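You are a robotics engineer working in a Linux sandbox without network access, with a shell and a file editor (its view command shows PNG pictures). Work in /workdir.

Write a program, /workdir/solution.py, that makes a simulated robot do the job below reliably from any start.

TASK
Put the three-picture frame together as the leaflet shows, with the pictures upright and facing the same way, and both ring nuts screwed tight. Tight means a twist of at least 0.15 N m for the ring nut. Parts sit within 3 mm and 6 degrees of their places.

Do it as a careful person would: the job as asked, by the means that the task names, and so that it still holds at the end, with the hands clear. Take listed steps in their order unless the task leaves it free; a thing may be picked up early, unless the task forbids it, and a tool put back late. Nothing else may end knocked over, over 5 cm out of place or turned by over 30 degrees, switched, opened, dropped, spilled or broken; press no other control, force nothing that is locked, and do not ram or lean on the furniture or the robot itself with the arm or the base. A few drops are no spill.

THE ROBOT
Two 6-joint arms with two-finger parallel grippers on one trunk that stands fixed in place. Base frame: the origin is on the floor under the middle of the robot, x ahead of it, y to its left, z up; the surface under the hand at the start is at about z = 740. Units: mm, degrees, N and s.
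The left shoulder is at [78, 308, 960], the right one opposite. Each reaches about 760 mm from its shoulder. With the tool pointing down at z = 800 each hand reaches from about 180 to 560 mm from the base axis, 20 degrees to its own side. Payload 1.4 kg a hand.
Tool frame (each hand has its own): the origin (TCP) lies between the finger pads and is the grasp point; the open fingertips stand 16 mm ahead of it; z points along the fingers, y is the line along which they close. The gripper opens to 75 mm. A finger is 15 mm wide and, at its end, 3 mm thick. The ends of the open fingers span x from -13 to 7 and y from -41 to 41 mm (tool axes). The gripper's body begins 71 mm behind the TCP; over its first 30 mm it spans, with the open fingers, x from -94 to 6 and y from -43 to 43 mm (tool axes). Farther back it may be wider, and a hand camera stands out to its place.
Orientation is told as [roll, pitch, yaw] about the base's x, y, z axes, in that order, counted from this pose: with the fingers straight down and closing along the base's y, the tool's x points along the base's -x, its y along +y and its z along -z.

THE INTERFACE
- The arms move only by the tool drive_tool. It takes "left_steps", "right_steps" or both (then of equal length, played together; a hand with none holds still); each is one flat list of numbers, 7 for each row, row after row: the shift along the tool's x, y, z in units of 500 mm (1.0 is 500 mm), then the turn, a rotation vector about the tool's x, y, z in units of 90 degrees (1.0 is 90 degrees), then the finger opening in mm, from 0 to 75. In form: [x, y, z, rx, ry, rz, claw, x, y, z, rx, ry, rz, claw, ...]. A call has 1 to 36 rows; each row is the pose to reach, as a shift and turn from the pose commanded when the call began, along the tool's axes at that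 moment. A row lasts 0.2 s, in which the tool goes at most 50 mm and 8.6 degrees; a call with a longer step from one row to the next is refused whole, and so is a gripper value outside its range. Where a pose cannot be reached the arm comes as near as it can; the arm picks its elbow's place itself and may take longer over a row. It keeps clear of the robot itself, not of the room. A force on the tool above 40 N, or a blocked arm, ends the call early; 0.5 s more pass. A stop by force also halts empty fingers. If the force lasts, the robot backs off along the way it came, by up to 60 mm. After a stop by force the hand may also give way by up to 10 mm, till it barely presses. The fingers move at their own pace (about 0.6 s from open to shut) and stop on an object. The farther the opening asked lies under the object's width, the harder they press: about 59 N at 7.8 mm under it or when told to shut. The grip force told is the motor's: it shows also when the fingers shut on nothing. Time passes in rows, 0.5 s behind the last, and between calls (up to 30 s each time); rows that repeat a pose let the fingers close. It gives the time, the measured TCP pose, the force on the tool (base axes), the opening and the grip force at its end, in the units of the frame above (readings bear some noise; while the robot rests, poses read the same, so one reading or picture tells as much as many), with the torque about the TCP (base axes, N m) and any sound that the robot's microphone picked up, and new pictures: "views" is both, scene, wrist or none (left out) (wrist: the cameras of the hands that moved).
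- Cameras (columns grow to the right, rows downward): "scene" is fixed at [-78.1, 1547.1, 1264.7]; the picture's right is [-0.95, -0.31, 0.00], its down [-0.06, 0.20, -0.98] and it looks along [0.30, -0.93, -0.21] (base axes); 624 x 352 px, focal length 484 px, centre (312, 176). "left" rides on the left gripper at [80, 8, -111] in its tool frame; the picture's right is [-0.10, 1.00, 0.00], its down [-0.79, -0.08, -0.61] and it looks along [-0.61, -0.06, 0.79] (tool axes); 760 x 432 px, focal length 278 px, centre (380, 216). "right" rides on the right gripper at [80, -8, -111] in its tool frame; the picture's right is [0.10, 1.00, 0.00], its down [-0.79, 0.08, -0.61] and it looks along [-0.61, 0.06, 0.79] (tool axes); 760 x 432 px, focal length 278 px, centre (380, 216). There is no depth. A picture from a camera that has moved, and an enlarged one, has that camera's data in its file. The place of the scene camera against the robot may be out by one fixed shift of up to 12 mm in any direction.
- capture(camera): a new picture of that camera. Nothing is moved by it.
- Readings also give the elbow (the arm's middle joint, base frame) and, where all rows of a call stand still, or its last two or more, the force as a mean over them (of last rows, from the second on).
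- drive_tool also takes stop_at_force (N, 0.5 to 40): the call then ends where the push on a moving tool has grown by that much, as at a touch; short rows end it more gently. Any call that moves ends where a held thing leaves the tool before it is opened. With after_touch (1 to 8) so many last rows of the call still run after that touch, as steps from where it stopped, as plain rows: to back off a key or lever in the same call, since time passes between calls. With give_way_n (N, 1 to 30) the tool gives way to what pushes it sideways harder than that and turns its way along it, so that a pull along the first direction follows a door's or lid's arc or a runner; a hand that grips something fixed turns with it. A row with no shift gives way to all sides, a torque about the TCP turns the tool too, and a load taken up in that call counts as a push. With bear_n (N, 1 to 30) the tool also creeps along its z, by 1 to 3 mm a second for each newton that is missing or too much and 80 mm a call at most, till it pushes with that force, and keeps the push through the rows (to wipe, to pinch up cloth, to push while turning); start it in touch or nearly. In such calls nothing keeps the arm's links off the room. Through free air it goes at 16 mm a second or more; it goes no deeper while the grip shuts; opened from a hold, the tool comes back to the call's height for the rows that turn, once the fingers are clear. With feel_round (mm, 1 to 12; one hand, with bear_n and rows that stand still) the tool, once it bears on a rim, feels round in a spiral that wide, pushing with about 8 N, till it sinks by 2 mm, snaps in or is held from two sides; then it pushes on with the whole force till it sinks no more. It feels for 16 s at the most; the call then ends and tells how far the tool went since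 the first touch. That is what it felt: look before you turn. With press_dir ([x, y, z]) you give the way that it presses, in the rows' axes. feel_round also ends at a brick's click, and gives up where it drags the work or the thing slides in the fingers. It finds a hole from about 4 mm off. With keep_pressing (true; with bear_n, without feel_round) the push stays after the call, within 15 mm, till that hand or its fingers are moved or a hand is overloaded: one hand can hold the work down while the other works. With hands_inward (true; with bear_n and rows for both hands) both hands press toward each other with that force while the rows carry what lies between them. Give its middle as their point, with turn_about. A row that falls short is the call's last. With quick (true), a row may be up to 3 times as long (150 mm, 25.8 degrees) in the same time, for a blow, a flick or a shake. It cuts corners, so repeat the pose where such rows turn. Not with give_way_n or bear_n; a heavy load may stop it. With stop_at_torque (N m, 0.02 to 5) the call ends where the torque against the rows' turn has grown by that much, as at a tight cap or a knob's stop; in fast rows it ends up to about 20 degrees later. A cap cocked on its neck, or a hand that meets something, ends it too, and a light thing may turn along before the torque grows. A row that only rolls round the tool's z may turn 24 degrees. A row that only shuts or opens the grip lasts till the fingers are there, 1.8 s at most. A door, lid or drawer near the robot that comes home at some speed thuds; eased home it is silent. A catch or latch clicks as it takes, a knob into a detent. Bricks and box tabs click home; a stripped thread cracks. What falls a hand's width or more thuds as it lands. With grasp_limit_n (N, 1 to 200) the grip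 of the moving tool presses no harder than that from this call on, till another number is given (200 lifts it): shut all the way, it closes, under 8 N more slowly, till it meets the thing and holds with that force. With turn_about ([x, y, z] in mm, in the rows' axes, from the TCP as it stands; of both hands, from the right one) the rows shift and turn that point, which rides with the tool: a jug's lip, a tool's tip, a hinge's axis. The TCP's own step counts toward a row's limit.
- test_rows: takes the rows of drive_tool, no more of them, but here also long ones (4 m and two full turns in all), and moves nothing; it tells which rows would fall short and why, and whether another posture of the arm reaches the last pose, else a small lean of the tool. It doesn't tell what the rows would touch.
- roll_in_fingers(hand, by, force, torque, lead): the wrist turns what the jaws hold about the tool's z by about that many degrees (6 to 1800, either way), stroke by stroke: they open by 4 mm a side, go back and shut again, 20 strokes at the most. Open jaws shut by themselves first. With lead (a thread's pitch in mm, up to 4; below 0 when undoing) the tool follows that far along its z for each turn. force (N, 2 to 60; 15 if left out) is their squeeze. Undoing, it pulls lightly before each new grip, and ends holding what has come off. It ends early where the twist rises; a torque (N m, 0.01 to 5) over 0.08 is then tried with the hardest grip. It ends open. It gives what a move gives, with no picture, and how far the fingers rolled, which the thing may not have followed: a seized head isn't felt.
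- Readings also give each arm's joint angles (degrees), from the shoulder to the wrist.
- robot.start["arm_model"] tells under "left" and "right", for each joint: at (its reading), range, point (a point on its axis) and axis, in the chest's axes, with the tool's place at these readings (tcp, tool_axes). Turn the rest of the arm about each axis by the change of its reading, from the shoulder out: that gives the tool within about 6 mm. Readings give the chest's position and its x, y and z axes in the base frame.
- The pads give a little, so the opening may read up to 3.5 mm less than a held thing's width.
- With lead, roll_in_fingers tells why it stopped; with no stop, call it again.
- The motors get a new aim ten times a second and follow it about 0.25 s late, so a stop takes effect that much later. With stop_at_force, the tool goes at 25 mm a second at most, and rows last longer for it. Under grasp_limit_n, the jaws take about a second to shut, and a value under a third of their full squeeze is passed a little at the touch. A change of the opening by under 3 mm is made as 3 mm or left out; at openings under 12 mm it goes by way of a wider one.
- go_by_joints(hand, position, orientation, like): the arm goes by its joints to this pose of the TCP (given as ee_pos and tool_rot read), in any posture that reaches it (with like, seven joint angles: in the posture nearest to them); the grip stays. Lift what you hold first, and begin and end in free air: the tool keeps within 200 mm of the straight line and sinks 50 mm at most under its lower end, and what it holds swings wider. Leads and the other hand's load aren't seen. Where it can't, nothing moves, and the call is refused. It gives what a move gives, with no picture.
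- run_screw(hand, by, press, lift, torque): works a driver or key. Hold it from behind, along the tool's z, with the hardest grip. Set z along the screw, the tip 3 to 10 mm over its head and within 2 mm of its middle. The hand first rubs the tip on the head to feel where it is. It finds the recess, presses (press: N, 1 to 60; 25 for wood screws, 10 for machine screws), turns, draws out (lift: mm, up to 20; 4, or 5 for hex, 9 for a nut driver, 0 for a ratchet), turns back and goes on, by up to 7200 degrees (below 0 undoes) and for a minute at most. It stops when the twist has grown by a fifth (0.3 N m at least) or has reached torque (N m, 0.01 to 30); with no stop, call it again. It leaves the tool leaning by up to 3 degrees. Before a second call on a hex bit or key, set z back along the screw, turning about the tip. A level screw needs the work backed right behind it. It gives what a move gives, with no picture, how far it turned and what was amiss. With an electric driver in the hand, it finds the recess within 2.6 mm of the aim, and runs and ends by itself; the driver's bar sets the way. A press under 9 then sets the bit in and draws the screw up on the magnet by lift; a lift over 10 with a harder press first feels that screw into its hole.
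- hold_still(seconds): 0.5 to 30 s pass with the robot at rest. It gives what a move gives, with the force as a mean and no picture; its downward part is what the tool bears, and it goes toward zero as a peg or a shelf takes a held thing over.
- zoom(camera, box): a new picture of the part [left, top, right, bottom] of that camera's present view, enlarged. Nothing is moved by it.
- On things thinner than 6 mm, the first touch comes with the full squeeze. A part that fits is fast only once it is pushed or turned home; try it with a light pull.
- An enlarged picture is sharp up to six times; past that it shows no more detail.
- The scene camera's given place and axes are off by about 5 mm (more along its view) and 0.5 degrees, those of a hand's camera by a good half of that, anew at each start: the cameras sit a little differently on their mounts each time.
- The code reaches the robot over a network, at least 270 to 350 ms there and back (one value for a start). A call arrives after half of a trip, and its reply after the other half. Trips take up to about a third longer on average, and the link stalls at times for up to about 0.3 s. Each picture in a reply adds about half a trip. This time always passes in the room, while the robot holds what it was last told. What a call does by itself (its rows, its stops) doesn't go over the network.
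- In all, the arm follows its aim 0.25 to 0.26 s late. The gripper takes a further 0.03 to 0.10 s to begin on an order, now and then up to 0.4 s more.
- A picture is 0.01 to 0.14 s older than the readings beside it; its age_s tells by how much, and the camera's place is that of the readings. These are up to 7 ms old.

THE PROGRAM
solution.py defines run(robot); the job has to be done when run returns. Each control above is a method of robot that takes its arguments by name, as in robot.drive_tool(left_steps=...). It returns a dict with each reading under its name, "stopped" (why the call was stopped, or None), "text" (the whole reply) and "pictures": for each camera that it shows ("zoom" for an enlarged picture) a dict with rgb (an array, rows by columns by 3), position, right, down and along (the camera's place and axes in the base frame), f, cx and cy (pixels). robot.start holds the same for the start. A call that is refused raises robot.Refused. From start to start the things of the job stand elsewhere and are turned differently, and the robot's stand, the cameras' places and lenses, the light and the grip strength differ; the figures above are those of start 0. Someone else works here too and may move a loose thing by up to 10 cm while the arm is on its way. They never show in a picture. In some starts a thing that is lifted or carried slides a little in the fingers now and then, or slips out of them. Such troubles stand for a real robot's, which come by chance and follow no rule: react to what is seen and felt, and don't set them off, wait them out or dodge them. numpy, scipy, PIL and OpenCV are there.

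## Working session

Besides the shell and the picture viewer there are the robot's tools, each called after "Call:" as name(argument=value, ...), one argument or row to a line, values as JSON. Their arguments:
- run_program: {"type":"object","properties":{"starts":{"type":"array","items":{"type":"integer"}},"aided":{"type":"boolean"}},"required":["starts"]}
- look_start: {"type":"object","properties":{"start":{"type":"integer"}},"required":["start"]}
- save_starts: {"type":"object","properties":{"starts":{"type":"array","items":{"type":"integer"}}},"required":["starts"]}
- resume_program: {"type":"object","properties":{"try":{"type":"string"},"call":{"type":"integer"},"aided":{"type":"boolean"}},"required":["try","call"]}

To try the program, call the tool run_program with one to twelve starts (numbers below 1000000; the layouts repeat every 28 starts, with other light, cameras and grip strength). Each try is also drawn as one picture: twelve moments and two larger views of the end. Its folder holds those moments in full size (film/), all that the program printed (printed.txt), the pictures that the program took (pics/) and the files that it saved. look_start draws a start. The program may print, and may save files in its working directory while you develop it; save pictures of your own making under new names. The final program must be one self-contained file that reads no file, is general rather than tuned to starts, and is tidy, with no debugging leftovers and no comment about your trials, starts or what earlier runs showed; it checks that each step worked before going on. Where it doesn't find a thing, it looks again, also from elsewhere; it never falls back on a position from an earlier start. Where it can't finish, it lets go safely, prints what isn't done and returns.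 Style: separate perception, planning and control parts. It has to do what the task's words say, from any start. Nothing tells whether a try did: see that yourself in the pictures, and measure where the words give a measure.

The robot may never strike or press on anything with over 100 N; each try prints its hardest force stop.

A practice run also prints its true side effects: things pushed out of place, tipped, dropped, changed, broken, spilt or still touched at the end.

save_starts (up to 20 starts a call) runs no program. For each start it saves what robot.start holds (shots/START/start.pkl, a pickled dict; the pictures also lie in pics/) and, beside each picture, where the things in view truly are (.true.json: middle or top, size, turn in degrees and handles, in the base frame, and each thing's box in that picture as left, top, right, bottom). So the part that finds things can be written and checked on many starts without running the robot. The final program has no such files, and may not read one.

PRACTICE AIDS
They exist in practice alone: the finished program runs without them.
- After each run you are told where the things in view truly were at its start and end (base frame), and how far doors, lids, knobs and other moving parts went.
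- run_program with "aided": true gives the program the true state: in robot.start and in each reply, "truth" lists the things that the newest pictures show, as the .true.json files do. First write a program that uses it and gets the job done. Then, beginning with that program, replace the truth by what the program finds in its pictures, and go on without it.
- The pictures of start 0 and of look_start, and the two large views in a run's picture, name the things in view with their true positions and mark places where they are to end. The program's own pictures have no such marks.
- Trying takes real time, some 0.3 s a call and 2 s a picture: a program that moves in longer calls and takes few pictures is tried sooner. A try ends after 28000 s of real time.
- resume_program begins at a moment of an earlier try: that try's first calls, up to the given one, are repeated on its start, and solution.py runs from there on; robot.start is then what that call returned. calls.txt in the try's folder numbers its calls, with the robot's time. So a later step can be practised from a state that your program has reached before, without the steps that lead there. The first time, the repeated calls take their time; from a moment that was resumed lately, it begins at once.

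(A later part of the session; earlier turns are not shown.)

```bash
cd /workdir && cat src/p20_fit.py src/p30_parts.py
```

```text
# ======================================================================================================================
# Perception: fitting the outlines of known shapes to pictures
# ======================================================================================================================

# The way in which the colour changes on leaving a thing across its edge. ANY has no fixed way; NONE is not used.
NONE, ANY, DARK, TEAL, BRASS, GOLD, PALE, INK = range(-1, 7)
TINTS = np.array([[0, 0, 0], [0.4, 0.4, 0.2], [0.7, -0.28, -0.28], [-0.25, -0.25, 0.8], [-0.5, -0.5, 0.3],
                  [-0.15, -0.3, -0.55], [0.25, 0.35, 0.4]], np.float32)
OPPONENT = np.array([[1 / 3, 0.8, 0.4], [1 / 3, -0.8, 0.4], [1 / 3, 0.0, -0.8]], np.float32)


class Shot:
    """One picture, whole or enlarged, with the pixel maths of its camera."""

    def __init__(self, picture):
        self.rgb = np.asarray(picture["rgb"])[..., :3]
        self.f = float(picture["f"])
        self.centre = np.array([picture["cx"], picture["cy"]], float) - 0.5
        self.size = np.array(self.rgb.shape[1::-1], float)
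        self.smooth = cv2.GaussianBlur(self.rgb.astype(np.float32), (0, 0), 0.7)
        self._edge_maps = {}

    def project(self, points):
        return self.f * points[..., :2] / np.maximum(points[..., 2:], 1.0) + self.centre

    def rays(self, pixels):
        pixels = np.asarray(pixels, float)
        return np.concatenate([(pixels - self.centre) / self.f, np.ones(pixels.shape[:-1] + (1,))], -1)

    def inside(self, pixels, margin=0.0):
        return np.all((pixels >= margin) & (pixels <= self.size - 1 - margin), axis=-1)

    def lookup(self, image, pixels):
        u = np.rint(np.clip(pixels, 0, self.size - 1)).astype(int)
        return image[u[..., 1], u[..., 0]]

    def edge_maps(self, tint, blur):
        """For twelve outward directions: how well an edge of this tint is supported within `blur` pixels."""
        if (tint, 0) not in self._edge_maps:
            image = cv2.GaussianBlur(self.smooth, (0, 0), 0.7)
            value = image.mean(2) if tint == ANY else image @ TINTS[tint]
            gx, gy = (cv2.Sobel(value, cv2.CV_32F, i, 1 - i, scale=0.125) for i in (1, 0))
            size = np.hypot(gx, gy) + 1e-6
            contrast = (size / (cv2.blur(image.mean(2), (7, 7)) + 25)) ** 2
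            strength = 255 * contrast / (contrast + 0.035 ** 2)
            maps = []
            for angle in np.arange(12, dtype=np.float32) * np.float32(np.pi / 6):
                agree = (gx * np.cos(angle) + gy * np.sin(angle)) / size
                agree = np.square(agree if tint == ANY else np.maximum(agree, 0))
                maps.append((strength * agree * agree * agree).astype(np.uint8))
            self._edge_maps[tint, 0] = maps
        if (tint, blur) not in self._edge_maps:
            reach = np.ones((blur | 1, blur | 1), np.uint8)
            self._edge_maps[tint, blur] = np.array([cv2.GaussianBlur(cv2.dilate(m, reach), (0, 0), blur / 2)
                                                    for m in self._edge_maps[tint, 0]])
        return self._edge_maps[tint, blur]


class Shape:
    """Straight edges and cylinders that show in a picture, and the boxes that hide what lies behind them."""

    def __init__(self):
        self.edges, self.cylinders, self.boxes = [], [], np.zeros((0, 2, 3))

    def ridge(self, a, b, face, other, tint, crease=NONE):
        """A convex edge between two faces; `crease` is its tint where both of them show."""
        self.edges.append((np.array([a, b], float), np.array([face, other], float), tint, crease, False))

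    def mark(self, a, b, face, outward, tint):
        """A border within one face, or of a face whose neighbour does not matter."""
        self.edges.append((np.array([a, b], float), np.array([face, outward], float), tint, tint, True))

    def patch(self, corners, face, tint):
        """The border of a patch whose corners run counter-clockwise about the normal of its face."""
        for a, b in zip(corners, np.roll(corners, -1, 0)):
            self.mark(a, b, face, np.cross(b - a, face), tint)

    def loft(self, rings, tint, crease=NONE):
        """A body through counter-clockwise rings of corners, from the lowest ring to the highest."""
        rings = np.asarray(rings, float)
        ahead = np.roll(rings, -1, 1)
        sides = unit(np.cross((ahead - rings)[:-1], np.diff(rings, axis=0)))
        faces = np.concatenate([np.broadcast_to(-EZ, rings[:1].shape), sides, np.broadcast_to(EZ, rings[:1].shape)])
        for level, k in np.ndindex(*rings.shape[:2]):
            self.ridge(rings[level, k], ahead[level, k], faces[level, k], faces[level + 1, k], tint, crease)
            if level < len(sides) and np.cross(sides[level, k - 1], sides[level, k])[2] > 0:
                self.ridge(rings[level, k], rings[level + 1, k], sides[level, k - 1], sides[level, k], tint, crease)

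    def cylinder(self, a, b, radius, tint):
        self.cylinders.append((np.array([a, b], float), radius, tint))

    def solid(self, low, high):
        self.boxes = np.concatenate([self.boxes, [[low, high]]])

    @cached_property
    def _edge_table(self):
        return [np.array(column) for column in zip(*self.edges)]

    def outline(self, eye):
        """The edges seen from this point: their ends, ordered so that the outside lies to the left, and their tints."""
        ends, faces, tints, creases, flat = self._edge_table
        facing = np.einsum("nfi,ni->nf", faces, unit(eye - ends.mean(1)))
        both = ~flat & (facing.min(1) > 0.02)
        tints = np.where(both, creases, tints)
        keep = np.where(flat, facing[:, 0] > 0.1, facing.max(1) > 0.02) & (tints != NONE)
        ends, out, tints = ends[keep], np.where((flat | both)[:, None], faces[:, 1], faces.sum(1))[keep], tints[keep]
        if self.cylinders:
            axes, radii, kinds = (np.array(column) for column in zip(*self.cylinders))
            along, toward = unit(axes[:, 1] - axes[:, 0]), eye - axes[:, 0]
            toward = toward - along * (along * toward).sum(1, keepdims=True)
            near = np.minimum(radii / np.linalg.norm(toward, axis=1), 0.99)[:, None]
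            for sign in (-1, 1):
                aside = radii[:, None] * (near * unit(toward) + sign * np.sqrt(1 - near ** 2) * np.cross(along, unit(toward)))
                ends, out, tints = np.r_[ends, axes + aside[:, None]], np.r_[out, aside], np.r_[tints, kinds]
        ordered = (np.cross(ends[:, 1] - ends[:, 0], ends[:, 0] - eye) * out).sum(1) > 0
        return np.where(ordered[:, None, None], ends, ends[:, ::-1]), tints


def hidden(points, blockers):
    """Which points, given in the camera, lie behind one of the blockers: (pose in the camera, boxes, growth)."""
    result = np.zeros(len(points), bool)
    for seen, boxes, grow in blockers:
        back = inv(seen)
        eye, ray = back[:3, 3], points @ back[:3, :3].T
        ray = np.where(np.abs(ray) < 1e-6, 1e-6, ray)[:, None]
        a, b = (boxes[:, 0] - grow - eye) / ray, (boxes[:, 1] + grow - eye) / ray
        enter, leave = np.minimum(a, b).max(2), np.maximum(a, b).min(2)
        result |= ((enter < leave) & (enter < 1) & (enter > 0)).any(1)
    return result


def visible_pieces(shape, seen, shot, blockers, length=None):
    """Cuts the outline of a shape, at the pose `seen` in the camera, into pieces of about `length` pixels."""
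    length = length or 14 * (shot.f / 278) ** 0.5
    ends, tints = shape.outline(inv(seen)[:3, 3])
    rays = unit(apply(seen, ends))
    span = shot.f * np.linalg.norm(np.cross(rays[:, 0], rays[:, 1]), axis=1)
    counts = np.where(span > 3, np.minimum(span // length + 1, 200), 0).astype(int)
    edge = np.repeat(np.arange(len(ends)), counts)
    index = np.arange(len(edge)) - np.repeat(np.cumsum(counts) - counts, counts)
    trim = np.minimum(0.2, (1.5 + shot.f / 600) / span[edge])[:, None]
    along = trim + (1 - 2 * trim) * (index[:, None] + (0, 1)) / counts[edge, None]
    pieces = ends[edge, :1] + along[..., None] * (ends[edge, 1:] - ends[edge, :1])
    points = apply(seen, pieces.reshape(-1, 3))
    good = (points[:, 2] > 20) & shot.inside(shot.project(points), 3)
    good[good] = ~hidden(points[good], [(seen, shape.boxes, -0.4)] + blockers)
    good = good.reshape(-1, 2).all(1)
    return pieces[good], tints[edge[good]]


def outward(ends):
    return unit(ends[..., 1, :] - ends[..., 0, :]) @ np.array([[0.0, -1.0], [1.0, 0.0]])


def pixel_jacobian(shot, seen, points, normals):
    """Pixels that each point moves along its normal for a unit nudge of the shape."""
    c = apply(seen, points)
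    pull = shot.f / c[:, 2:] * np.c_[normals, -(normals * c[:, :2]).sum(1) / c[:, 2]] @ seen[:3, :3]
    return np.c_[pull, np.radians(np.cross(points, pull))]


def edge_candidates(shot, ends, tints, reach, count=4):
    """The strongest edges across each piece: their outward distances from it in pixels and their strengths."""
    along = np.linspace(0, 1, 10)[None, :, None, None]
    across = np.arange(-reach - 2, reach + 2.01, 0.5)
    grid = (ends[:, None, None, 0] * (1 - along) + ends[:, None, None, 1] * along
            + across[:, None] * outward(ends)[:, None, None])
    flat = grid.reshape(-1, len(across), 2).astype(np.float32)
    strip = cv2.remap(shot.smooth, flat[..., 0], flat[..., 1], cv2.INTER_CUBIC, borderMode=cv2.BORDER_REPLICATE)
    profile = strip.reshape(len(ends), 10, -1, 3).mean(1)
    profile = cv2.GaussianBlur(profile, (0, 1), sigmaX=1.0 if shot.f < 500 else 2.0, borderType=cv2.BORDER_REPLICATE)
    change = profile[:, 2:] - profile[:, :-2]
    slope = np.where(tints[:, None] == ANY, np.linalg.norm(change @ OPPONENT, axis=2),
                     np.einsum("nwc,nc->nw", change, TINTS[tints]))
    left, mid, right = slope[:, :-2], slope[:, 1:-1], slope[:, 2:]
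    size = np.where((mid > left) & (mid >= right) & (mid > 0), mid / (profile[:, 2:-2].mean(2) + 25), 0)
    where = across[2:-2] + 0.25 * (left - right) / np.minimum(left - 2 * mid + right, -1e-6)
    best = np.argsort(-size, axis=1)[:, :count]
    size = np.take_along_axis(size, best, 1)
    return np.where(size > 0, np.take_along_axis(where, best, 1), 0), size ** 2 / (size ** 2 + 0.022 ** 2)


class Fit:
    """A shape's pose in the camera, the information (inverse covariance) that the picture gave about it,
    the share of its outline that was found, and the number of pieces in that outline."""

    def __init__(self, seen, information=np.zeros((6, 6)), support=0.0, pieces=0):
        self.seen, self.information, self.support, self.pieces = seen, information, support, pieces


def refine(shape, seen, shot, blockers, doubt, prior, slack=(1.6, 0.8, 0.5)):
    """Pulls the outline onto the edges nearby. `doubt` is the covariance of the pose `prior`; `slack` tells
    how far off, in mm, edges are looked for in each round."""
    stiffness = np.linalg.inv(doubt)
    fit = Fit(seen)
    for give in slack:
        pieces, tints = visible_pieces(shape, seen, shot, blockers)
        if len(pieces) < 3:
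            return Fit(seen)
        ends = shot.project(apply(seen, pieces))
        per_mm = shot.f / apply(seen, pieces.mean(1))[:, 2]
        where, strength = edge_candidates(shot, ends, tints, int(np.clip(2.5 * give * np.median(per_mm), 3, 40)))
        J = pixel_jacobian(shot, seen, pieces.mean(1), outward(ends))
        noise = 1.5 * np.hypot(0.35, 0.08 * per_mm)
        home, step = offset(seen, prior), np.zeros(6)
        for part in np.linspace(0, 1, 10):
            sigma = (np.maximum(give * per_mm, noise) ** (1 - part) * noise ** part)[:, None]
            weight = strength * np.exp(-0.5 * ((where - (J @ step)[:, None]) / sigma) ** 2)
            weight /= weight.sum(1, keepdims=True) + 0.15
            scaled = weight * (1.5 / sigma) ** 2
            information = J.T @ (scaled.sum(1)[:, None] * J)
            step = np.linalg.solve(information + stiffness, J.T @ (scaled * where).sum(1) + stiffness @ home)
        seen = seen @ nudge(step)
        fit = Fit(seen, information, float(weight.sum(1).mean() / 0.87), len(J))
    return fit


def search(shape, seen, shot, blockers, doubt, blurs, tries=600):
    """Random search, within the covariance `doubt`, for the pose whose outline lies best on edges."""
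    rng = np.random.default_rng(0)
    stiffness = np.linalg.inv(doubt)
    steps = rng.multivariate_normal(np.zeros(6), doubt, 4 * tries)
    best = seen
    for blur in blurs:
        pieces, tints = visible_pieces(shape, best, shot, blockers, 10)
        if len(pieces) < 4:
            break
        keep = np.unique(np.linspace(0, len(pieces) - 1, 130).astype(int))
        pieces, tints = pieces[keep], tints[keep]
        ends = shot.project(apply(seen @ nudge(steps), pieces.reshape(-1, 3))).reshape(len(steps), -1, 2, 2)
        normals, middle = outward(ends), ends.mean(2)
        direction = np.rint(np.arctan2(normals[..., 1], normals[..., 0]) * 6 / np.pi).astype(int) % 12
        u = np.rint(np.clip(middle, 0, shot.size - 1)).astype(int)
        hits = np.zeros(direction.shape)
        for tint in np.unique(tints):
            k = tints == tint
            hits[:, k] = shot.edge_maps(tint, blur)[direction[:, k], u[:, k, 1], u[:, k, 0]] / 255
        score = np.where(shot.inside(middle), hits, 0.25).mean(1) - 0.004 * np.einsum("ni,ij,nj->n", steps, stiffness, steps)
        elite = steps[np.argsort(-score)[:30]]
        scatter = rng.multivariate_normal(np.zeros(6), 0.5 * np.cov(elite.T) + 1e-3 * doubt, tries)
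        steps = np.r_[elite, elite[(30 * rng.random(tries) ** 2).astype(int)] + scatter * rng.choice([0.3, 1.0], (tries, 1))]
        best = seen @ nudge(elite[0])
    return best


def fit_shape(shape, expected, shot, blockers, doubt):
    """The best fit near the expected pose; a search comes first where the outline may lie far from it."""
    pieces, _ = visible_pieces(shape, expected, shot, blockers)
    if len(pieces) < 4:
        return Fit(expected)
    J = pixel_jacobian(shot, expected, pieces.mean(1), outward(shot.project(apply(expected, pieces))))
    pixels = np.sqrt(np.einsum("ni,ij,nj->n", J, doubt, J).mean())
    loose = pixels * apply(expected, pieces.mean(1))[:, 2].mean() / shot.f > 0.6
    fit = refine(shape, expected, shot, blockers, doubt, expected, (1.6, 0.8, 0.5) if loose else (0.8, 0.5))
    if loose or fit.support < 0.7:
        blurs = (25, 15, 15, 9, 9, 5, 5, 3) if pixels > 20 else (15, 9, 9, 5, 5, 3) if pixels > 6 else (9, 5, 5, 3)
        other = refine(shape, search(shape, expected, shot, blockers, 1.5 * doubt, blurs), shot, blockers, doubt, expected)
        if other.support > fit.support + 0.02 and other.pieces > 0.5 * fit.pieces:
            return other
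    return fit


# ======================================================================================================================
# The things of the job. Seen from the robot, x runs through the finished frame, y along it and z up.
# ======================================================================================================================

D = dict(rod=141.1, r=2.17, s1=40.57, s2=121.6, sx=10.35, sy=9.3, w=17.0, bz=-2.0, hz=-10.0, hin=17.6,
         px=10, py=8.95, gd=4.1, gw=3.35, pb=0.5, cw=35, ct=2.5, cb=0.5, hw=17, hl=150, hh=16, hr=3.4, hy=141.2, hb=12.2,
         nr=8.5, nh=14.95, nc=0.8, nz=27.1, nR=10.74, nt=2.18, nb=3.0, fx=6.3, fz=15.1, f2=-5.2, f3=-24.9, t1=3.12, t2=8.06)
TABLE = 740.0
RAIL_TOP = 777.0
SOCKET_DEPTH = 10.0
SOCKETS = (-121.6, -40.55, 40.55, 121.6)
ROD = 141.1
ROD_TOP = 96.0


def ring_of(points, z):
    return np.c_[points, np.full(len(points), z)]


def rectangle(x, y):
    return np.array([(x, -y), (x, y), (-x, y), (-x, -y)], float)


def circle(radius, count=24):
    angles = np.arange(count) * 2 * np.pi / count
    return radius * np.c_[np.cos(angles), np.sin(angles)]


def finger_shape(opening, D=D):
    shape = Shape()
    for s in (-1, 1):
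        y = s * opening / 2
        shape.mark((D["fx"], y, D["fz"]), (D["f2"], y, D["fz"]), -EZ, -s * EY, DARK)
        shape.mark((D["f2"], y, D["fz"]), (D["f3"], y, -8.9), EX, -s * EY, DARK)
        shape.mark((D["fx"], y + s * D["t1"], 13.1), (D["fx"], y + s * D["t2"], -14.9), EX, s * EY, DARK)
        shape.mark((D["fx"], y, D["fz"]), (D["fx"], y + s * 3, D["fz"]), EX, EZ, DARK)
    return shape


def foot_shape(D=D):
    """The foot rail in its holder, from the middle of its top face."""
    shape, w = Shape(), D["w"]
    shape.solid((-w, -150, -20), (w, 150, 0))
    for s in (-1, 1):
        shape.ridge((s * w, -150, 0), (s * w, 150, 0), EZ, s * EX, DARK)
        shape.ridge((-w, s * 149.8, 0), (w, s * 149.8, 0), EZ, s * EY, DARK, ANY)
        shape.mark((s * w, -140, D["bz"]), (s * w, 140, D["bz"]), s * EX, EZ, GOLD)
        shape.mark((s * D["hin"], -148, D["hz"]), (s * D["hin"], 148, D["hz"]), s * EX, -EZ, DARK)
        shape.cylinder((0, s * D["rod"], 3), (0, s * D["rod"], 81), D["r"], BRASS)
        shape.cylinder((0, s * D["rod"], 84), (0, s * D["rod"], 93), 2.4, BRASS)
    for y in (-D["s2"], -D["s1"], D["s1"], D["s2"]):
        shape.patch(ring_of(rectangle(D["sx"], D["sy"]) + (0, y), 0), EZ, DARK)
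    return shape


def post_shape(D=D):
    """A post from the middle of its lower end; the grooves face along y."""
    def section(inset):
        x, y, slot, floor = D["px"] - inset, D["py"] - inset, D["gw"] + inset, D["py"] - D["gd"] - inset
        half = np.array([(x, y), (slot, y), (slot, floor), (-slot, floor), (-slot, y), (-x, y)])
        return np.r_[half, -half]
    shape = Shape()
    shape.loft([ring_of(section(0), 0), ring_of(section(0), 86)], TEAL, ANY)
    shape.solid((D["gw"], -D["py"], 0), (D["px"], D["py"], 86))
    shape.solid((-D["px"], -D["py"], 0), (-D["gw"], D["py"], 86))
    shape.solid((-D["px"], D["gd"] - D["py"], 0), (D["px"], D["py"] - D["gd"], 86))
    return shape


def card_shape(D=D):
    """A picture from the middle of its lower edge; it faces along -x."""
    shape = Shape()
    shape.loft([ring_of(rectangle(D["ct"], D["cw"]), z) for z in (0, 70)], ANY, ANY)
    shape.solid((-2.5, -35, 0), (2.5, 35, 70))
    return shape


def head_shape(D=D):
    """The head rail from the middle of its underside."""
    shape = Shape()
    shape.loft([ring_of(rectangle(D["hw"], D["hl"]), z) for z in (0, D["hh"])], DARK)
    shape.solid((-17, -150, 0), (17, 150, 16))
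    for s in (-1, 1):
        shape.patch(ring_of(circle(D["hr"], 10) + (0, s * D["hy"]), D["hh"]), EZ, DARK)
        shape.mark((s * D["hw"], -140, D["hb"]), (s * D["hw"], 140, D["hb"]), s * EX, EZ, GOLD)
    return shape


def nut_shape(D=D):
    """A ring nut from the middle of its seating face; one looks through its ring along x."""
    shape, r, c, h = Shape(), D["nr"], D["nc"], D["nh"]
    shape.loft([ring_of(circle(radius), z) for radius, z in ((r - c, 0), (r, c), (r, h - c), (r - c, h))], BRASS)
    for box in ((5.8, 5.8), (7.6, 3), (3, 7.6)):
        shape.solid((-box[0], -box[1], 0), (box[0], box[1], h))
    ring = np.c_[np.zeros(12), circle(D["nR"], 12) + (0, D["nz"])]
    for a, b in zip(ring, np.roll(ring, -1, 0)):
        if a[2] + b[2] > 2 * D["nz"] - 19:
            shape.cylinder(a, b, D["nt"], BRASS)
    return shape


class Kind:
    """What things of one sort share: outline, boxes that hide (screen) and boxes to keep clear of (bounds)."""

    def __init__(self, name, shape, bounds):
        self.name, self.shape, self.bounds = name, shape, np.array(bounds, float)
        self.screen = self.bounds if shape is None else shape.boxes
        self.middle = (self.bounds[:, 0].min(0) + self.bounds[:, 1].max(0)) / 2

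    @cached_property
    def balls(self):
        """Points along the edges of the bounds, and balls (x, y, z, radius) that fill them."""
        balls = []
        for low, high in self.bounds:
            radius = (high - low).min() / 2
            steps = [np.linspace(a + radius, b - radius, int(np.ceil((b - a - 2 * radius) / 9)) + 1) for a, b in zip(low, high)]
            balls.append(ring_of(list(itertools.product(*steps)), radius))
            balls += [ring_of(np.linspace(a, b, int(np.abs(a - b).sum() / 14) + 2), 0)
                      for a, b in itertools.combinations(corners_of((low, high)), 2) if np.count_nonzero(a - b) == 1]
        return np.unique(np.concatenate(balls), axis=0)


FOOT = Kind("foot rail", foot_shape(), [((-17, -150, -20), (17, 150, 0)), ((-40, -167, -37), (40, 167, -10))]
            + [((-2.2, y - 2.2, 0), (2.2, y + 2.2, ROD_TOP)) for y in (-ROD, ROD)])
POST = Kind("post", post_shape(), [((-10, -9, 0), (10, 9, 86))])
CARD = Kind("picture", card_shape(), [((-2.5, -35, 0), (2.5, 35, 70))])
HEAD = Kind("head rail", head_shape(), [((-17, -150, 0), (17, 150, 16))])
NUT = Kind("ring nut", nut_shape(), [((-8.5, -8.5, 0), (8.5, 8.5, 15)), ((-2.2, -13, 15), (2.2, 13, 40))])
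COLLAR = Kind("collar", None, [((-17, -16, -3), (17, 16, 13))])
STAND = Kind("picture stand", None, [((-10.5, -43, -3), (10.5, 43, 15))])
```

```bash
cd /workdir && cat src/p50_map.py src/p60_plan.py src/p61_grips.py
```

```text
# ======================================================================================================================
# Perception: one Kalman filter over the errors of both arms and the poses of all things
# ======================================================================================================================

class Hand:
    """Where a tool truly is: its arm's readings, put right by what has been learned of that arm.

    The errors are a nudge of each joint's seat, the joints' sag under the arm's weight, their backlash, a nudge of
    the tool that holds only near the present posture, and a nudge of the camera on its mount.
    """
    SEATS, SAG, BACKLASH, DRIFT, MOUNT = slice(0, 36), slice(36, 42), slice(42, 48), slice(48, 54), slice(54, 60)
    USUAL_TORQUES = np.array([0, 9, 5.5, 0.4, 0, 0])
    DRIFT_DOUBT = spread([0.8] * 3, [0.2] * 3)
    DOUBT = block_diag(spread(9, 3, 4, 0.6, 0.6, 0.8), spread(0.5, 0.4, 0.5, 0.3, 1.0, 0.2), spread(0.5, 0.4, 1.0, 0.2, 0.8, 0.25),
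                       spread(0.5, 0.4, 2.4, 0.1, 2.0, 0.1), spread(1.3, 0.4, 0.5, 1.4, 0.25, 0.1), spread(1.3, 1.8, 4.0, 0.25, 0.1, 1.7),
                       spread(0.01, 0.04, 0.4, 0.4, 0.5, 0.01), spread(0.04, 0.03, 0.03, 0.02, 0.04, 0.03),
                       DRIFT_DOUBT, spread([2.6] * 3, [0.25] * 3))

    def __init__(self, side):
        self.side, self.block = side, None
        self.errors = np.zeros(len(self.DOUBT))
        self.errors[self.BACKLASH] = 0.13, 0.03, 0.0, 0.0, 0.06, 0.03
        self.reading, self.play, self.opening = None, np.zeros(6), WIDEST

    @property
    def joints(self):
        return self.reading + self.errors[self.BACKLASH] * self.play

    def links(self, q):
        sag = self.errors[self.SAG] * (weight_torques(self.side, q) - self.USUAL_TORQUES)
        return links(self.side, q + sag, pose(JOINT_PLACES) @ nudge(self.errors[self.SEATS].reshape(6, 6)))

    def tool_at(self, q):
        return self.links(q)[..., 6, :, :] @ nudge(self.errors[self.DRIFT])

    def joints_for(self, T):
        """The joint angles that truly put the tool at T; NaN where it cannot be reached."""
        q = joints_for(self.side, T, loosely=True)
        for last in (False, False, True):
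            q = joints_for(self.side, tool_at(self.side, q) @ inv(self.tool_at(q)) @ T, loosely=not last)
        return q

    @property
    def pose(self):
        return self.tool_at(self.joints)

    @property
    def mount(self):
        return camera_mount(self.side) @ nudge(self.errors[self.MOUNT])

    @property
    def camera(self):
        return self.pose @ self.mount

    def jacobian(self, size):
        poses, J = self.links(self.joints), joint_jacobian(self.side, self.joints)
        seats = [adjoint(inv(poses[6]) @ joint @ inv(rotation)) for joint, rotation in zip(poses, joint_turns(self.side, self.joints))]
        load = weight_torques(self.side, self.joints) - self.USUAL_TORQUES
        H = np.zeros((6, size))
        H[:, self.block] = np.hstack(seats + [J * load, J * self.play, np.eye(6), np.zeros((6, 6))])
        return H

    def camera_jacobian(self, size):
        H = adjoint(inv(self.mount)) @ self.jacobian(size)
        H[:, self.block][:, self.MOUNT] = np.eye(6)
        return H

    def correct(self, step):
        self.errors += step


class Thing:
    """A thing of some kind, at a place on its carrier: a hand, another thing, or None for the table."""

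    def __init__(self, kind, place, carrier=None):
        self.kind, self.place, self.carrier, self.block = kind, place, carrier, None

    @property
    def pose(self):
        return self.place if self.carrier is None else self.carrier.pose @ self.place

    def jacobian(self, size):
        H = np.zeros((6, size)) if self.carrier is None else adjoint(inv(self.place)) @ self.carrier.jacobian(size)
        H[:, self.block] = np.eye(6)
        return H

    def correct(self, step):
        self.place = self.place @ nudge(step)


class Map:
    """The two hands, the things, and the joint covariance of all that is unknown about them."""
    FIT_FLOOR = spread([0.08] * 3, [0.08] * 3)

    def __init__(self):
        self.P, self.things = np.zeros((0, 0)), []
        self.hands = {side: Hand(side) for side in SENSE}
        for hand in self.hands.values():
            self._enter(hand, Hand.DOUBT)

    def _enter(self, body, doubt):
        body.block = slice(len(self.P), len(self.P) + len(doubt))
        self.P = block_diag(self.P, doubt)

    def add(self, kind, place, doubt, carrier=None):
        thing = Thing(kind, place, carrier)
        self._enter(thing, doubt)
        self.things.append(thing)
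        return thing

    def remove(self, thing):
        self.things.remove(thing)

    def put(self, thing, place, doubt, carrier=None):
        """Forgets what was known of a thing's place and starts from this one."""
        thing.place, thing.carrier = place, carrier
        self.P[thing.block], self.P[:, thing.block] = 0, 0
        self.P[thing.block, thing.block] = doubt

    def hand_over(self, thing, carrier):
        """Lets a thing ride on another carrier from now on, where it is."""
        place, H = (thing.pose, thing.jacobian(len(self.P))) if carrier is None else self.relative(thing, carrier)[:2]
        self.P[thing.block] = H @ self.P
        self.P[:, thing.block] = self.P @ H.T
        thing.place, thing.carrier = place, carrier

    def loosen(self, thing, doubt):
        self.P[thing.block, thing.block] += doubt

    def moved(self, hand, degrees):
        """The error that was local to a hand's posture fades as the arm leaves that posture."""
        keep = np.exp(-degrees / 30)
        drift = slice(hand.block.start + Hand.DRIFT.start, hand.block.start + Hand.DRIFT.stop)
        hand.errors[Hand.DRIFT] *= keep
        self.P[drift] *= keep
        self.P[:, drift] *= keep
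        self.P[drift, drift] += (1 - keep ** 2) * Hand.DRIFT_DOUBT

    def jolted(self, hand):
        """A hand that bears on something lies a little elsewhere than its joints tell."""
        self.P[hand.block, hand.block][Hand.DRIFT, Hand.DRIFT] += Hand.DRIFT_DOUBT

    def _update(self, H, gain, pull):
        """A Kalman step in information form: `pull` is the measurement times its information `gain`."""
        lever = self.P @ H.T @ np.linalg.inv(np.eye(len(H)) + gain @ H @ self.P @ H.T)
        step = lever @ pull
        self.P = self.P - lever @ gain @ H @ self.P
        self.P = (self.P + self.P.T) / 2
        for body in [*self.hands.values(), *self.things]:
            body.correct(step[body.block])

    def relative(self, body, base):
        """A body's pose on another body, the rows that tie its nudge to the state, and its covariance."""
        place = inv(base.pose) @ body.pose
        H = body.jacobian(len(self.P)) - adjoint(inv(place)) @ base.jacobian(len(self.P))
        return place, H, H @ self.P @ H.T

    def expect(self, body, hand):
        """The same for a body's pose in a hand's camera."""
        seen = inv(hand.camera) @ body.pose
        H = body.jacobian(len(self.P)) - adjoint(inv(seen)) @ hand.camera_jacobian(len(self.P))
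        return seen, H, H @ self.P @ H.T + 1e-6 * np.eye(6)

    def saw(self, body, hand, fit):
        """Takes in a fit that was made with the present expectation as its prior."""
        seen, H, doubt = self.expect(body, hand)
        temper = np.linalg.inv(5 * np.eye(6) + fit.information @ self.FIT_FLOOR)
        self._update(H, temper @ fit.information, temper @ (fit.information + np.linalg.inv(doubt)) @ offset(seen, fit.seen))

    def rests(self, thing, point, height, sigma, base=None):
        """Takes in that a point of a thing is at this height, over the floor or over another thing's origin."""
        place, H = (thing.pose, thing.jacobian(len(self.P))) if base is None else self.relative(thing, base)[:2]
        row = np.r_[place[2, :3], np.radians(np.cross(point, place[2, :3]))][None] @ H
        self._update(row, np.eye(1) / sigma ** 2, np.array([height - apply(place, point)[2]]) / sigma ** 2)

    def blockers(self, hand, but=None):
        """What may hide something from a hand's camera."""
        back = inv(hand.camera)
        found = [(back @ other.pose, gripper_boxes(other.opening), 0.7 if other is hand else 4.0)
                 for other in self.hands.values() if other is not but]
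        return found + [(back @ thing.pose, thing.kind.screen, 0.5) for thing in self.things if thing is not but]


# ======================================================================================================================
# Planning: clearance, routes and viewpoints
# ======================================================================================================================

class Trouble(Exception):
    """A step cannot go on as planned."""


Grip = namedtuple("Grip", "tool width opening cost")
Move = namedtuple("Move", "cost hand grip place final")

TRUNK = np.array([((-200, -380, 0), (120, 380, 1100))], float)
ARM_BOXES = {1: np.array([((-45, -45, -45), (45, 45, 309))], float), 2: np.array([((-45, -45, -45), (290, 45, 105))], float)}


def box_distance(points, boxes):
    """How far points lie outside the nearest box; below zero inside one."""
    beyond = np.maximum(boxes[:, 0] - points[..., None, :], points[..., None, :] - boxes[:, 1])
    return (np.linalg.norm(np.maximum(beyond, 0), axis=-1) + np.minimum(beyond.max(-1), 0)).min(-1)


def strain(q):
    """How near a posture is to a straight elbow or to the end of a joint's range; infinite where there is none."""
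    room = np.minimum(q - JOINT_RANGES[0], JOINT_RANGES[1] - q) / (15, 15, 45, 15, 15, 12)
    return np.nan_to_num(np.square(np.maximum(1 - room, 0)).sum(-1), nan=np.inf)


def joint_path(side, corners, length=32.0, degrees=6.0):
    """Joint angles, row by row, along straight joint-space legs; the tool starts and stops softly."""
    fine = np.concatenate([np.linspace(a, b, 40)[bool(k):] for k, (a, b) in enumerate(zip(corners, corners[1:]))])
    steps = offset(tool_at(side, fine[:-1]), tool_at(side, fine[1:]))
    rows = np.r_[0, np.cumsum(np.maximum(np.linalg.norm(steps[:, :3], axis=1) / length, np.linalg.norm(steps[:, 3:], axis=1) / degrees))]
    pace = np.ones(int(rows[-1]) + 3)
    pace[[0, -1]], pace[[1, -2]] = 0.3, 0.7
    marks = np.cumsum(pace) / pace.sum() * rows[-1]
    return np.stack([np.interp(marks, rows, column) for column in fine.T], 1)


class Planner:
    """Finds poses and routes that are within reach and clear of everything on the map."""
    DETOUR = 0.45

    def __init__(self, world):
        self.world = world

    def clearance(self, T, balls, but=()):
        """For each pose, the gap between balls that ride on it and the table and the things that are not carried."""
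        points = apply(T, balls[:, :3])
        gap = points[..., 2] - TABLE
        for thing in self.world.things:
            if thing not in but and not isinstance(thing.carrier, Hand):
                local = apply(inv(thing.pose), points)
                around = np.array([thing.kind.bounds[:, 0].min(0), thing.kind.bounds[:, 1].max(0)])
                near = np.all((local > around[0] - 90) & (local < around[1] + 90), -1)
                gap[near] = np.minimum(gap[near], box_distance(local[near], thing.kind.bounds))
        return (gap - balls[:, 3]).min(-1)

    def elbow_room(self, hand, q):
        """For each posture, the gap between the hand with its forearm and the rest of the robot."""
        poses = hand.links(q)
        balls = gripper_balls(hand.opening)[::3]
        forearm = np.array([(x, 0, 55) for x in (60, 130, 190, 245)], float)
        points = np.concatenate([apply(poses[:, 6], balls[:, :3]), apply(poses[:, 2], forearm)], 1)
        other = next(h for h in self.world.hands.values() if h is not hand)
        theirs = other.links(other.joints)
        bulk = np.array([((-94, -62, -260), (110, 62, -50)), ((-60, -50, -50), (8, 50, 16))], float)
        gap = np.min([box_distance(apply(inv(theirs[k]), points), boxes) for k, boxes in {6: bulk, **ARM_BOXES}.items()], 0)
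        gap = (gap - np.r_[balls[:, 3], [45] * 4]).min(1)
        return np.minimum(gap, (box_distance(points[:, :-4], TRUNK) - balls[:, 3]).min(1))

    def bulk(self, hand):
        """The balls of a hand and of what it carries."""
        loads = [np.c_[apply(t.place, t.kind.balls[:, :3]), t.kind.balls[:, 3]] for t in self.world.things if t.carrier is hand]
        return np.concatenate([gripper_balls(hand.opening)] + loads)

    def raised(self, hand, q, height):
        """Postures that take the tool straight up, and draw it in toward the shoulder where it has to be."""
        T = tool_at(hand.side, q)
        inward = unit((shoulder(hand.side) - T[:3, 3]) * (1, 1, 0))
        for drawn in (0, 0.3, 0.6, 1.0):
            way = joints_for(hand.side, pose(np.outer(np.linspace(0, height, 1 + height // 25), drawn * inward + EZ)) @ T)
            if np.isfinite(way).all():
                return [q, *way[1:]]
        return [q]

    def route(self, hand, goal):
        """Joint angles that lead to the posture `goal`, over the things if the straight way is not clear."""
        if not np.isfinite(goal).all():
            raise Trouble(f"the {hand.side} arm cannot reach")
        start, balls = hand.joints, self.bulk(hand)
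        ends = np.minimum(self.clearance(hand.tool_at(np.array([start, goal])), balls), 20)
        options = []
        for first, last in sorted(itertools.product((0, 50, 100, 150), repeat=2), key=sum):
            corners = self.raised(hand, start, first) + self.raised(hand, goal, last)[::-1]
            probe = joint_path(hand.side, corners, 8.0, 3.0)
            poses = hand.tool_at(probe)
            aside = [np.linalg.norm(poses[:, :2, 3] - poses[k, :2, 3], axis=1) + np.abs(probe - probe[k])[:, 4:].max(1) for k in (0, -1)]
            wanted = np.minimum(np.minimum(ends[0] + 0.3 * aside[0], ends[1] + 0.3 * aside[1]) - 2, 20)
            short = max((wanted - self.clearance(poses, balls)).max(), (15 - self.elbow_room(hand, probe[::3])).max())
            if short <= 0:
                return joint_path(hand.side, corners)
            options.append((short, corners))
        short, corners = min(options, key=lambda option: option[0])
        note('ROUTE short', short)
        if short > 10:
            raise Trouble(f"the {hand.side} arm has no clear way")
        return joint_path(hand.side, corners)

    def viewpoint(self, hand, point, distance, wanted=None, room=25.0):
        """A posture in which the camera sees a point past the fingertips, if given looking along `wanted`."""
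        azimuth = np.degrees(np.arctan2(*(point - shoulder(hand.side))[1::-1]))
        swing, lean, roll, far = (g.ravel() for g in np.meshgrid(np.arange(-90, 91, 30), np.arange(-10, 61, 10),
                                                                 np.arange(-90, 91, 30), (1.0, 1.25, 1.6)))
        R = turn(2, azimuth + swing) @ turn(1, -lean) @ turn(2, roll) @ FINGERS_DOWN
        ray = unit(np.array([-0.36, 0, 1]))
        poses = pose(point) @ R @ pose(-hand.mount[:3, 3] - np.outer(distance * far, ray))
        q = hand.joints_for(poses)
        cost = 0.5 * strain(q) + np.abs(q - hand.joints).max(1) / 150 + 2 * (far - 1)
        cost += 3 * (1 - (R[:, :3, :3] @ ray) @ unit(np.array([0.5, 0, -1]) if wanted is None else wanted))
        balls = self.bulk(hand)
        for k in np.argsort(np.nan_to_num(cost, nan=np.inf))[:min(200, np.isfinite(cost).sum())]:
            if self.clearance(poses[k:k + 1], balls)[0] > room and self.elbow_room(hand, q[k:k + 1])[0] > 40:
                return q[k]
        raise Trouble(f"the {hand.side} camera cannot be brought there")

    def effort(self, hand, places, grips, but=(), gap=3.0):
        """How awkward each grip is on a thing at these places (the first is where it is taken or let go), with the
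        hand's way in and way up; infinite where it is impossible."""
        tools = stack([places])[None] @ stack([grip.tool for grip in grips])[:, None]
        ways = np.concatenate([tools, tools[:, :1] @ shift(z=-45), shift(z=25) @ tools[:, -1:]], 1)
        strains = strain(hand.joints_for(ways))
        cost = strains.mean(1) + 3 * strains[:, :-2].max(1)
        for k in np.flatnonzero(np.isfinite(cost)):
            room = self.clearance(ways[k], gripper_balls(grips[k].opening), but).min()
            cost[k] += np.inf if room < gap else 0.2 * np.exp((gap - room) / 5)
        return cost

    def next_move(self, thing, grips, goals, spots=()):
        """The first move on the easiest way to one of the goals, by way of spots on the table where that is needed:
        the cost of the whole way, the hand, the grip, and where to put the thing."""
        hands = list(self.world.hands.values())
        own = [thing] + [rider for rider in self.world.things if rider.carrier is thing]

        def efforts(places, but):
            return np.array([[self.effort(hand, place, grips, but) for hand in hands] for place in places])

        base = np.array([grip.cost for grip in grips])
        here = efforts([thing.pose], [thing])[0] + base
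        places, there, rest = list(goals), efforts(goals, own), np.zeros(len(goals))
        if (here + there).min() > self.DETOUR and len(spots):
            places, there = places + list(spots), np.concatenate([there, efforts(spots, own)])
            rest = np.r_[rest, np.full(len(spots), np.inf)]
            for _ in range(3):
                onward = (there + rest[:, None, None]).min(0) + base
                rest[len(goals):] = (there[len(goals):] + onward).min((1, 2)) + self.DETOUR
        total = here + there + rest[:, None, None]
        place, hand, grip = np.unravel_index(total.argmin(), total.shape)
        return Move(total.min(), hands[hand], grips[grip], stack([places[place]])[0], place < len(goals))


def grip_at(point, frame, lean, bite=0.0):
    """The tool's pose with its fingers `lean` degrees off the frame's -z, and `point` `bite` mm ahead of the TCP."""
    return pose(point) @ frame @ turn(1, -lean) @ FINGERS_DOWN @ shift(z=-bite)


def post_grips():
    by_grooves = [Grip(grip_at((0, 0, 70), turn(2, yaw), lean), 17.9, 42, (lean - 15) ** 2 / 4000 + 0.4 * (lean < 0))
                  for yaw in (0, 180) for lean in range(-30, 51, 10)]
    by_faces = [Grip(grip_at((0, 0, 70), turn(2, yaw), lean), 20.0, 42, 0.1 + (lean - 5) ** 2 / 2500 + 0.4 * (lean < 0))
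                for yaw in (90, 270) for lean in range(-30, 51, 10)]
    return by_grooves + by_faces


def card_grips():
    return [Grip(grip_at((0, 0, 60), np.eye(4), lean, 8), 70.0, WIDEST, (lean - 25) ** 2 / 2000) for lean in range(5, 51, 5)]


def head_grips():
    return [Grip(grip_at((0, 0, 8), turn(2, yaw) @ shift(x=along), lean, 11.5 - lean / 12), 34.0, 56, (lean - 20) ** 2 / 3000 + (along / 130) ** 2)
            for yaw in (90, 270) for along in (0, -35, -70) for lean in range(0, 41, 10)]
```

```bash
cd /workdir && cat src/p70_ctrl.py src/p80_skills.py
```

```text
# ======================================================================================================================
# Control: the link to the robot, and arms that make up for their own friction
# ======================================================================================================================

class Link:
    """Makes the calls, and hands every reading on to the map."""

    def __init__(self, robot, world):
        self.robot, self.world = robot, world
        self.read(robot.start)

    def call(self, control, **arguments):
        try:
            reply = getattr(self.robot, control)(**arguments)
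        except self.robot.Refused as refusal:
            raise Trouble(f"{control} was refused: {refusal}") from refusal
        self.read(reply)
        return reply

    def read(self, reply):
        for side, hand in self.world.hands.items():
            if side + "_ee_pos" not in reply:
                continue
            q = np.delete(np.array(reply[side + "_joint angles"], float), 2)
            tool = pose(reply[side + "_ee_pos"], Rotation.from_euler("xyz", reply[side + "_tool_rot"], degrees=True).as_matrix())
            J = joint_jacobian(side, q)
            q += np.linalg.solve(J.T @ J + 0.5 * np.eye(6), J.T @ offset(tool_at(side, q), tool @ FINGERS_DOWN))
            if hand.reading is not None:
                hand.play = np.clip(hand.play - (q - hand.reading) / 0.15, -1, 1)
                self.world.moved(hand, np.abs(q - hand.reading).max())
            hand.reading, hand.opening = q, float(reply[side + "_grip_width"])


class Arm:
    """Moves one hand. A joint stops short of its command by a lag that depends on the way it last went;
    the commands lead by that lag, which is learned as the arm moves."""
    FRICTION = np.array([0.38, 0.8, 0.68, 0.42, 0.42, 0.4])
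    STIFFNESS = np.array([80.0, 80.0, 80.0, 40.0, 10.0, 10.0])

    def __init__(self, link, hand):
        self.link, self.hand, self.side = link, hand, hand.side
        self.commanded, self.jaws, self.in_step = None, WIDEST, False
        self.centre, self.band = np.zeros(6), self.FRICTION.copy()

    def synchronise(self):
        """Gives the arm an absolute command, so that the rows that follow start from a known pose."""
        self.commanded = tool_at(self.side, self.hand.reading + self.centre)
        angles = Rotation.from_matrix((self.commanded @ inv(FINGERS_DOWN))[:3, :3]).as_euler("xyz", degrees=True)
        self.link.call("go_by_joints", hand=self.side, position=self.commanded[:3, 3].tolist(), orientation=angles.tolist())
        self.in_step = True

    def send(self, poses, jaws=None, **options):
        """Commands these poses, a row each. A stop is trouble unless one of the options asks for it."""
        jaws = np.broadcast_to(self.jaws if jaws is None else jaws, len(poses))
        for first in range(0, len(poses), 36):
            part = slice(first, first + 36)
            rows = np.c_[offset(self.commanded, poses[part]) / (500, 500, 500, 90, 90, 90), jaws[part]]
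            reply = self.link.call("drive_tool", **{self.side + "_steps": rows.ravel().tolist()}, **options)
            self.commanded, self.jaws = poses[part][-1], float(jaws[part][-1])
            if reply["stopped"]:
                self.commanded, self.in_step = tool_at(self.side, self.hand.reading), False
                if options.keys() & {"feel_round", "stop_at_torque"}:
                    break
                raise Trouble(f"the {self.side} arm was stopped: {reply['stopped']}")
        return reply

    def follow(self, path, learn=0.4, **options):
        """Takes the joints along a path. Where nothing is in the way, the share `learn` of the miss corrects the lag."""
        hand, path = self.hand, np.asarray(path, float)
        if not np.isfinite(path).all():
            raise Trouble(f"the {self.side} arm cannot reach")
        anchor = hand.joints
        way, run, aims = np.zeros(6), np.zeros(6), []
        for q in path:
            going = np.abs(q - anchor) > np.where(way == np.sign(q - anchor), 0.0, 0.03)
            turned = going & (np.sign(q - anchor) != way)
            run = np.where(turned, 0, run) + going * np.abs(q - anchor)
            way, anchor = np.where(going, np.sign(q - anchor), way), np.where(going, q, anchor)
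            aims.append(anchor + way * self.band * np.interp(run, (0, 0.1, 0.8, 2), (0.2, 0.62, 0.8, 1)))
        poses = tool_at(self.side, np.array(aims) + self.centre)
        reply = self.send(stack([self.commanded @ nudge(offset(self.commanded, poses[0]) / 2), poses]), **options)
        hand.play = np.where(run > 1.0, -way, hand.play)
        short = learn * np.clip(anchor - hand.joints, -1, 1) * (run > 0.5)
        self.centre += 0.8 * short
        self.band = np.clip(self.band + 0.2 * short * way, 0.6 * self.FRICTION, 1.5 * self.FRICTION)
        return reply

    def glide(self, *goals, pace=6.0, about=(0, 0, 0), **options):
        """Goes through the tool poses on straight lines for the tool's point `about`, by `pace` mm a row.
        A wrist joint that would only stick and slip is held still, and the big joints make up for it."""
        hand, point = self.hand, pose(about)
        corners = [T @ point for T in (hand.pose, *goals)]
        poses = []
        for a, b in zip(corners, corners[1:]):
            d = offset(a, b)
            count = int(max(np.linalg.norm(d[:3]) / pace, np.linalg.norm(d[3:]) / min(0.6 * pace, 5.0))) + 1
            poses.append(a @ nudge(np.outer(np.arange(1, count + 1) / count, d)) @ inv(point))
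        path = hand.joints_for(stack(poses))
        still = (np.abs(path - hand.joints).max(0) < 0.55) & (np.arange(6) > 2)
        J = (adjoint(inv(point)) @ joint_jacobian(self.side, hand.joints))[:3]
        withheld = (path - hand.joints) * still
        path = path - withheld + np.pad(withheld @ np.linalg.solve(J[:, :3], J).T, ((0, 0), (0, 3)))
        return self.follow(path, **options)

    def slant(self, about):
        """The way, for 1 mm of height, in which the tool's point `about` gives under a push from below. Most of a
        stroke's scatter lies along it, and a stroke along it presses straight down on what it meets."""
        J = self.hand.pose[:3, :3] @ (adjoint(inv(pose(about))) @ joint_jacobian(self.side, self.hand.joints))[:3]
        give = J @ (J[2] / self.STIFFNESS)
        return give / give[2]

    def set_jaws(self, opening, rows=3, **options):
        return self.send(stack([self.commanded] * rows), opening, **options)


class Eye:
    """Takes pictures with one hand's camera and corrects the map by them."""

    def __init__(self, link, hand):
        self.link, self.world, self.hand = link, link.world, hand
        first = Shot(link.robot.start["pictures"][hand.side])
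        self.focal, self.size = first.f, first.size

    def shoot(self, points=None, margin=12.0):
        """The whole picture, or the closest enlargement that shows these points with a margin in mm."""
        if points is not None:
            seen = apply(inv(self.hand.camera), np.reshape(points, (-1, 3)))
            pixels = self.focal * seen[:, :2] / np.maximum(seen[:, 2:], 1) + self.size / 2
            rim = self.focal * margin / max(seen[:, 2].min(), 50)
            half = self.size / 2 * max(1 / 6, ((np.ptp(pixels, axis=0) + 2 * rim) / self.size).max())
            if half[0] < 0.42 * self.size[0]:
                middle = np.clip((pixels.min(0) + pixels.max(0)) / 2, half, self.size - half)
                reply = self.link.call("zoom", camera=self.hand.side, box=np.r_[middle - half, middle + half].tolist())
                return Shot(reply["pictures"]["zoom"])
        return Shot(self.link.call("capture", camera=self.hand.side)["pictures"][self.hand.side])

    def fit(self, shot, body, shape=None, least=0.55):
        """Fits a thing where it is expected, and corrects the map if enough of its outline is found there."""
        seen, _, doubt = self.world.expect(body, self.hand)
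        fit = fit_shape(shape or body.kind.shape, seen, shot, self.world.blockers(self.hand, body), doubt)
        step = offset(seen, fit.seen)
        fit.found = fit.support > least and fit.pieces >= 8 and step @ np.linalg.solve(doubt, step) < 60
        if fit.found:
            self.world.saw(body, self.hand, fit)
        return fit


# ======================================================================================================================
# Control: skills
# ======================================================================================================================

class Worker:
    """Looks at things, takes them, carries them and lowers them into places."""

    def __init__(self, robot):
        self.world = Map()
        self.link, self.planner = Link(robot, self.world), Planner(self.world)
        self.left, self.right = self.hands = tuple(self.world.hands.values())
        self.arms = {hand: Arm(self.link, hand) for hand in self.hands}
        self.eyes = {hand: Eye(self.link, hand) for hand in self.hands}

    def other(self, hand):
        return self.left if hand is self.right else self.right

    def go(self, hand, q):
        if not self.arms[hand].in_step:
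            self.arms[hand].synchronise()
        self.arms[hand].follow(self.planner.route(hand, q))

    def park(self, hand):
        q = joints_for(hand.side, shift(260, -430 * SENSE[hand.side], 1000) @ FINGERS_DOWN)
        if np.abs(q - hand.joints).max() > 3:
            self.go(hand, q)

    def calibrate(self, hand):
        """Finds where the camera sits on the hand, from the fingers that it sees."""
        for opening in (30, 48):
            self.arms[hand].set_jaws(opening)
            shot = self.eyes[hand].shoot(apply(hand.pose, [(0, -opening / 2, 5), (0, opening / 2, 5)]))
            self.eyes[hand].fit(shot, hand, finger_shape(hand.opening))

    def look(self, hand, thing, *others, also=np.zeros((0, 3)), margin=10.0):
        """Fits a thing, and others with it, in the closest picture that the camera gives from where it is."""
        shot = self.eyes[hand].shoot(np.r_[apply(thing.pose, thing.kind.balls[:, :3]), also], margin)
        return [self.eyes[hand].fit(shot, body).found for body in (*others, thing)][-1]

    def take(self, hand, thing, grip):
        arm = self.arms[hand]
        self.park(self.other(hand))
        arm.set_jaws(grip.opening, 1)
        self.go(hand, hand.joints_for(thing.pose @ grip.tool @ shift(z=-45)))
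        if not self.look(hand, thing, margin=15):
            raise Trouble(f"the {thing.kind.name} is not where it was")
        room = min((grip.opening - grip.width) / 2 - 1.5, 3.0)
        for _ in range(4):
            arm.glide(thing.pose @ grip.tool @ shift(z=-22), pace=8, learn=0.7)
            self.look(hand, thing)
            note('  near', offset(thing.pose @ grip.tool @ shift(z=-22), hand.pose))
            if abs(offset(hand.pose, thing.pose @ grip.tool @ shift(z=-22))[1]) < room:
                break
            arm.glide(thing.pose @ grip.tool @ shift(z=-40), pace=10, learn=0)
        arm.glide(thing.pose @ grip.tool, pace=7, learn=0)
        for rider in self.world.things:
            if rider.carrier is thing:
                self.world.hand_over(rider, None)
        miss = offset(thing.pose @ grip.tool, hand.pose)
        arm.set_jaws(0, 2)
        note('take', thing.kind.name, hand.side, 'miss', miss, 'width', hand.opening)
        if abs(hand.opening + 1.0 - grip.width) > 2.5:
            raise Trouble(f"the {thing.kind.name} is not in the fingers")
        lever = adjoint(grip.tool)
        self.world.put(thing, inv(grip.tool @ nudge(miss * (1, 0, 1, 0, 1, 0))), lever @ spread(1, 0.3, 1, 0.4, 1.5, 0.4) @ lever.T, hand)
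        arm.glide(shift(z=25) @ hand.pose, pace=8, learn=0)
        self.check_hold(thing)

    def check_hold(self, thing, *others, **framing):
        """Looks at a thing in the fingers, where it may have slid."""
        lever = adjoint(inv(thing.place))
        self.world.loosen(thing, lever @ spread(0.3, 0.05, 0.3, 0.1, 0.5, 0.1) @ lever.T)
        if not self.look(thing.carrier, thing, *others, **framing):
            self.world.loosen(thing, lever @ spread(4, 0.3, 4, 1, 8, 1) @ lever.T)
            if not self.look(thing.carrier, thing, margin=25):
                raise Trouble(f"the {thing.kind.name} is not seen in the fingers")

    def carry(self, thing, place):
        self.go(thing.carrier, thing.carrier.joints_for(place @ inv(thing.place)))

    def let_go(self, thing, opening, base=None):
        hand = thing.carrier
        self.world.hand_over(thing, base)
        self.world.loosen(thing, spread([1] * 3, [1] * 3))
        self.arms[hand].set_jaws(opening, 3)
        self.arms[hand].glide(hand.pose @ shift(z=-40), pace=10, learn=0)

    def put_down(self, thing, place, opening):
        hand = thing.carrier
        self.carry(thing, shift(z=20) @ place)
        self.check_hold(thing)
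        for depth in (5, 9, 13):
            self.arms[hand].glide(shift(z=-depth) @ place @ inv(thing.place), pace=4, learn=0)
            note('put down', depth, thing.pose[:3, 3] - place[:3, 3])
            if thing.pose[2, 3] - place[2, 3] > 2.5 - depth:
                break
        self.let_go(thing, opening)

    def fetch(self, thing, grips, goals, spots=()):
        """Gets a thing into a hand in such a way that it can be brought to one of the goals."""
        for _ in range(4):
            move = self.planner.next_move(thing, grips, goals, spots)
            note('move', thing.kind.name, '%.2f' % move.cost, move.hand.side, 'lean %.0f' % (180 - tilt_of(move.grip.tool)), move.grip.width, move.place[:3, 3], move.final)
            if not np.isfinite(move.cost):
                break
            self.take(move.hand, thing, move.grip)
            if move.final:
                return move
            self.put_down(thing, move.place, move.grip.opening)
            self.look(move.hand, thing)
        raise Trouble(f"no way was found to take the {thing.kind.name}")

    def enter(self, thing, way, point, look, within, depth, tries=6):
        """Lowers a held thing `depth` mm into a narrow place and tells whether it went in. `way(h)` is the thing's
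        pose with its `point` h mm above the mouth; `look(blocked)` brings the map up to date; `within` is the miss
        that is allowed, in mm and degrees. Whole strokes are used: in small corrections the joints stick and slip."""
        hand, lead = thing.carrier, np.zeros(3)
        arm = self.arms[hand]
        slant = arm.slant(apply(thing.place, point)) * (1, 1, 0)

        def line(height):
            return pose(slant * max(height, -5)) @ way(height)

        def move(*places, **options):
            arm.glide(*[pose(lead) @ place @ inv(thing.place) for place in places], about=apply(thing.place, point), **options)

        def miss():
            height = apply(thing.pose, point)[2] - apply(way(0), point)[2]
            return (apply(line(height), point) - apply(thing.pose, point))[:2], height, offset(line(height), thing.pose)[3:]

        def draw_back():
            askew = miss()[2]
            if np.linalg.norm(askew) > within[1] and miss()[1] > 0:
                move(line(22) @ pose(point) @ nudge(np.r_[0, 0, 0, 2.0 * unit(askew)]) @ pose(-point), pace=10, learn=0)
                move(line(20), pace=10, learn=0.3)
            else:
                move(line(20), pace=10, learn=0)

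        for rehearsal in range(4):
            if rehearsal:
                draw_back()
            move(line(7), pace=5, learn=0.5)
            m0 = miss()
            look(False)
            aside, height, askew = miss()
            note('  hover', *m0[:2], '->', *miss(), 'q4 %.0f' % hand.joints[2], slant[:2])
            if np.linalg.norm(aside) < 2 * within[0] and np.linalg.norm(askew) < within[1]:
                break
        for _ in range(tries):
            draw_back()
            move(line(-5), line(-depth - 3), pace=5, learn=0)
            aside, height, _ = miss()
            note('  PECK c%d' % CALLS[0], *miss())
            if height < -depth:
                return True
            if height > -4:
                lead[:2] += 0.4 * np.clip(aside, -within[0], within[0])
            look(height > -4)
            note('  seen', *miss())
            if miss()[1] < -depth:
                return True
            lead[2] -= 1.5 * (miss()[1] < -4)
        return False
```

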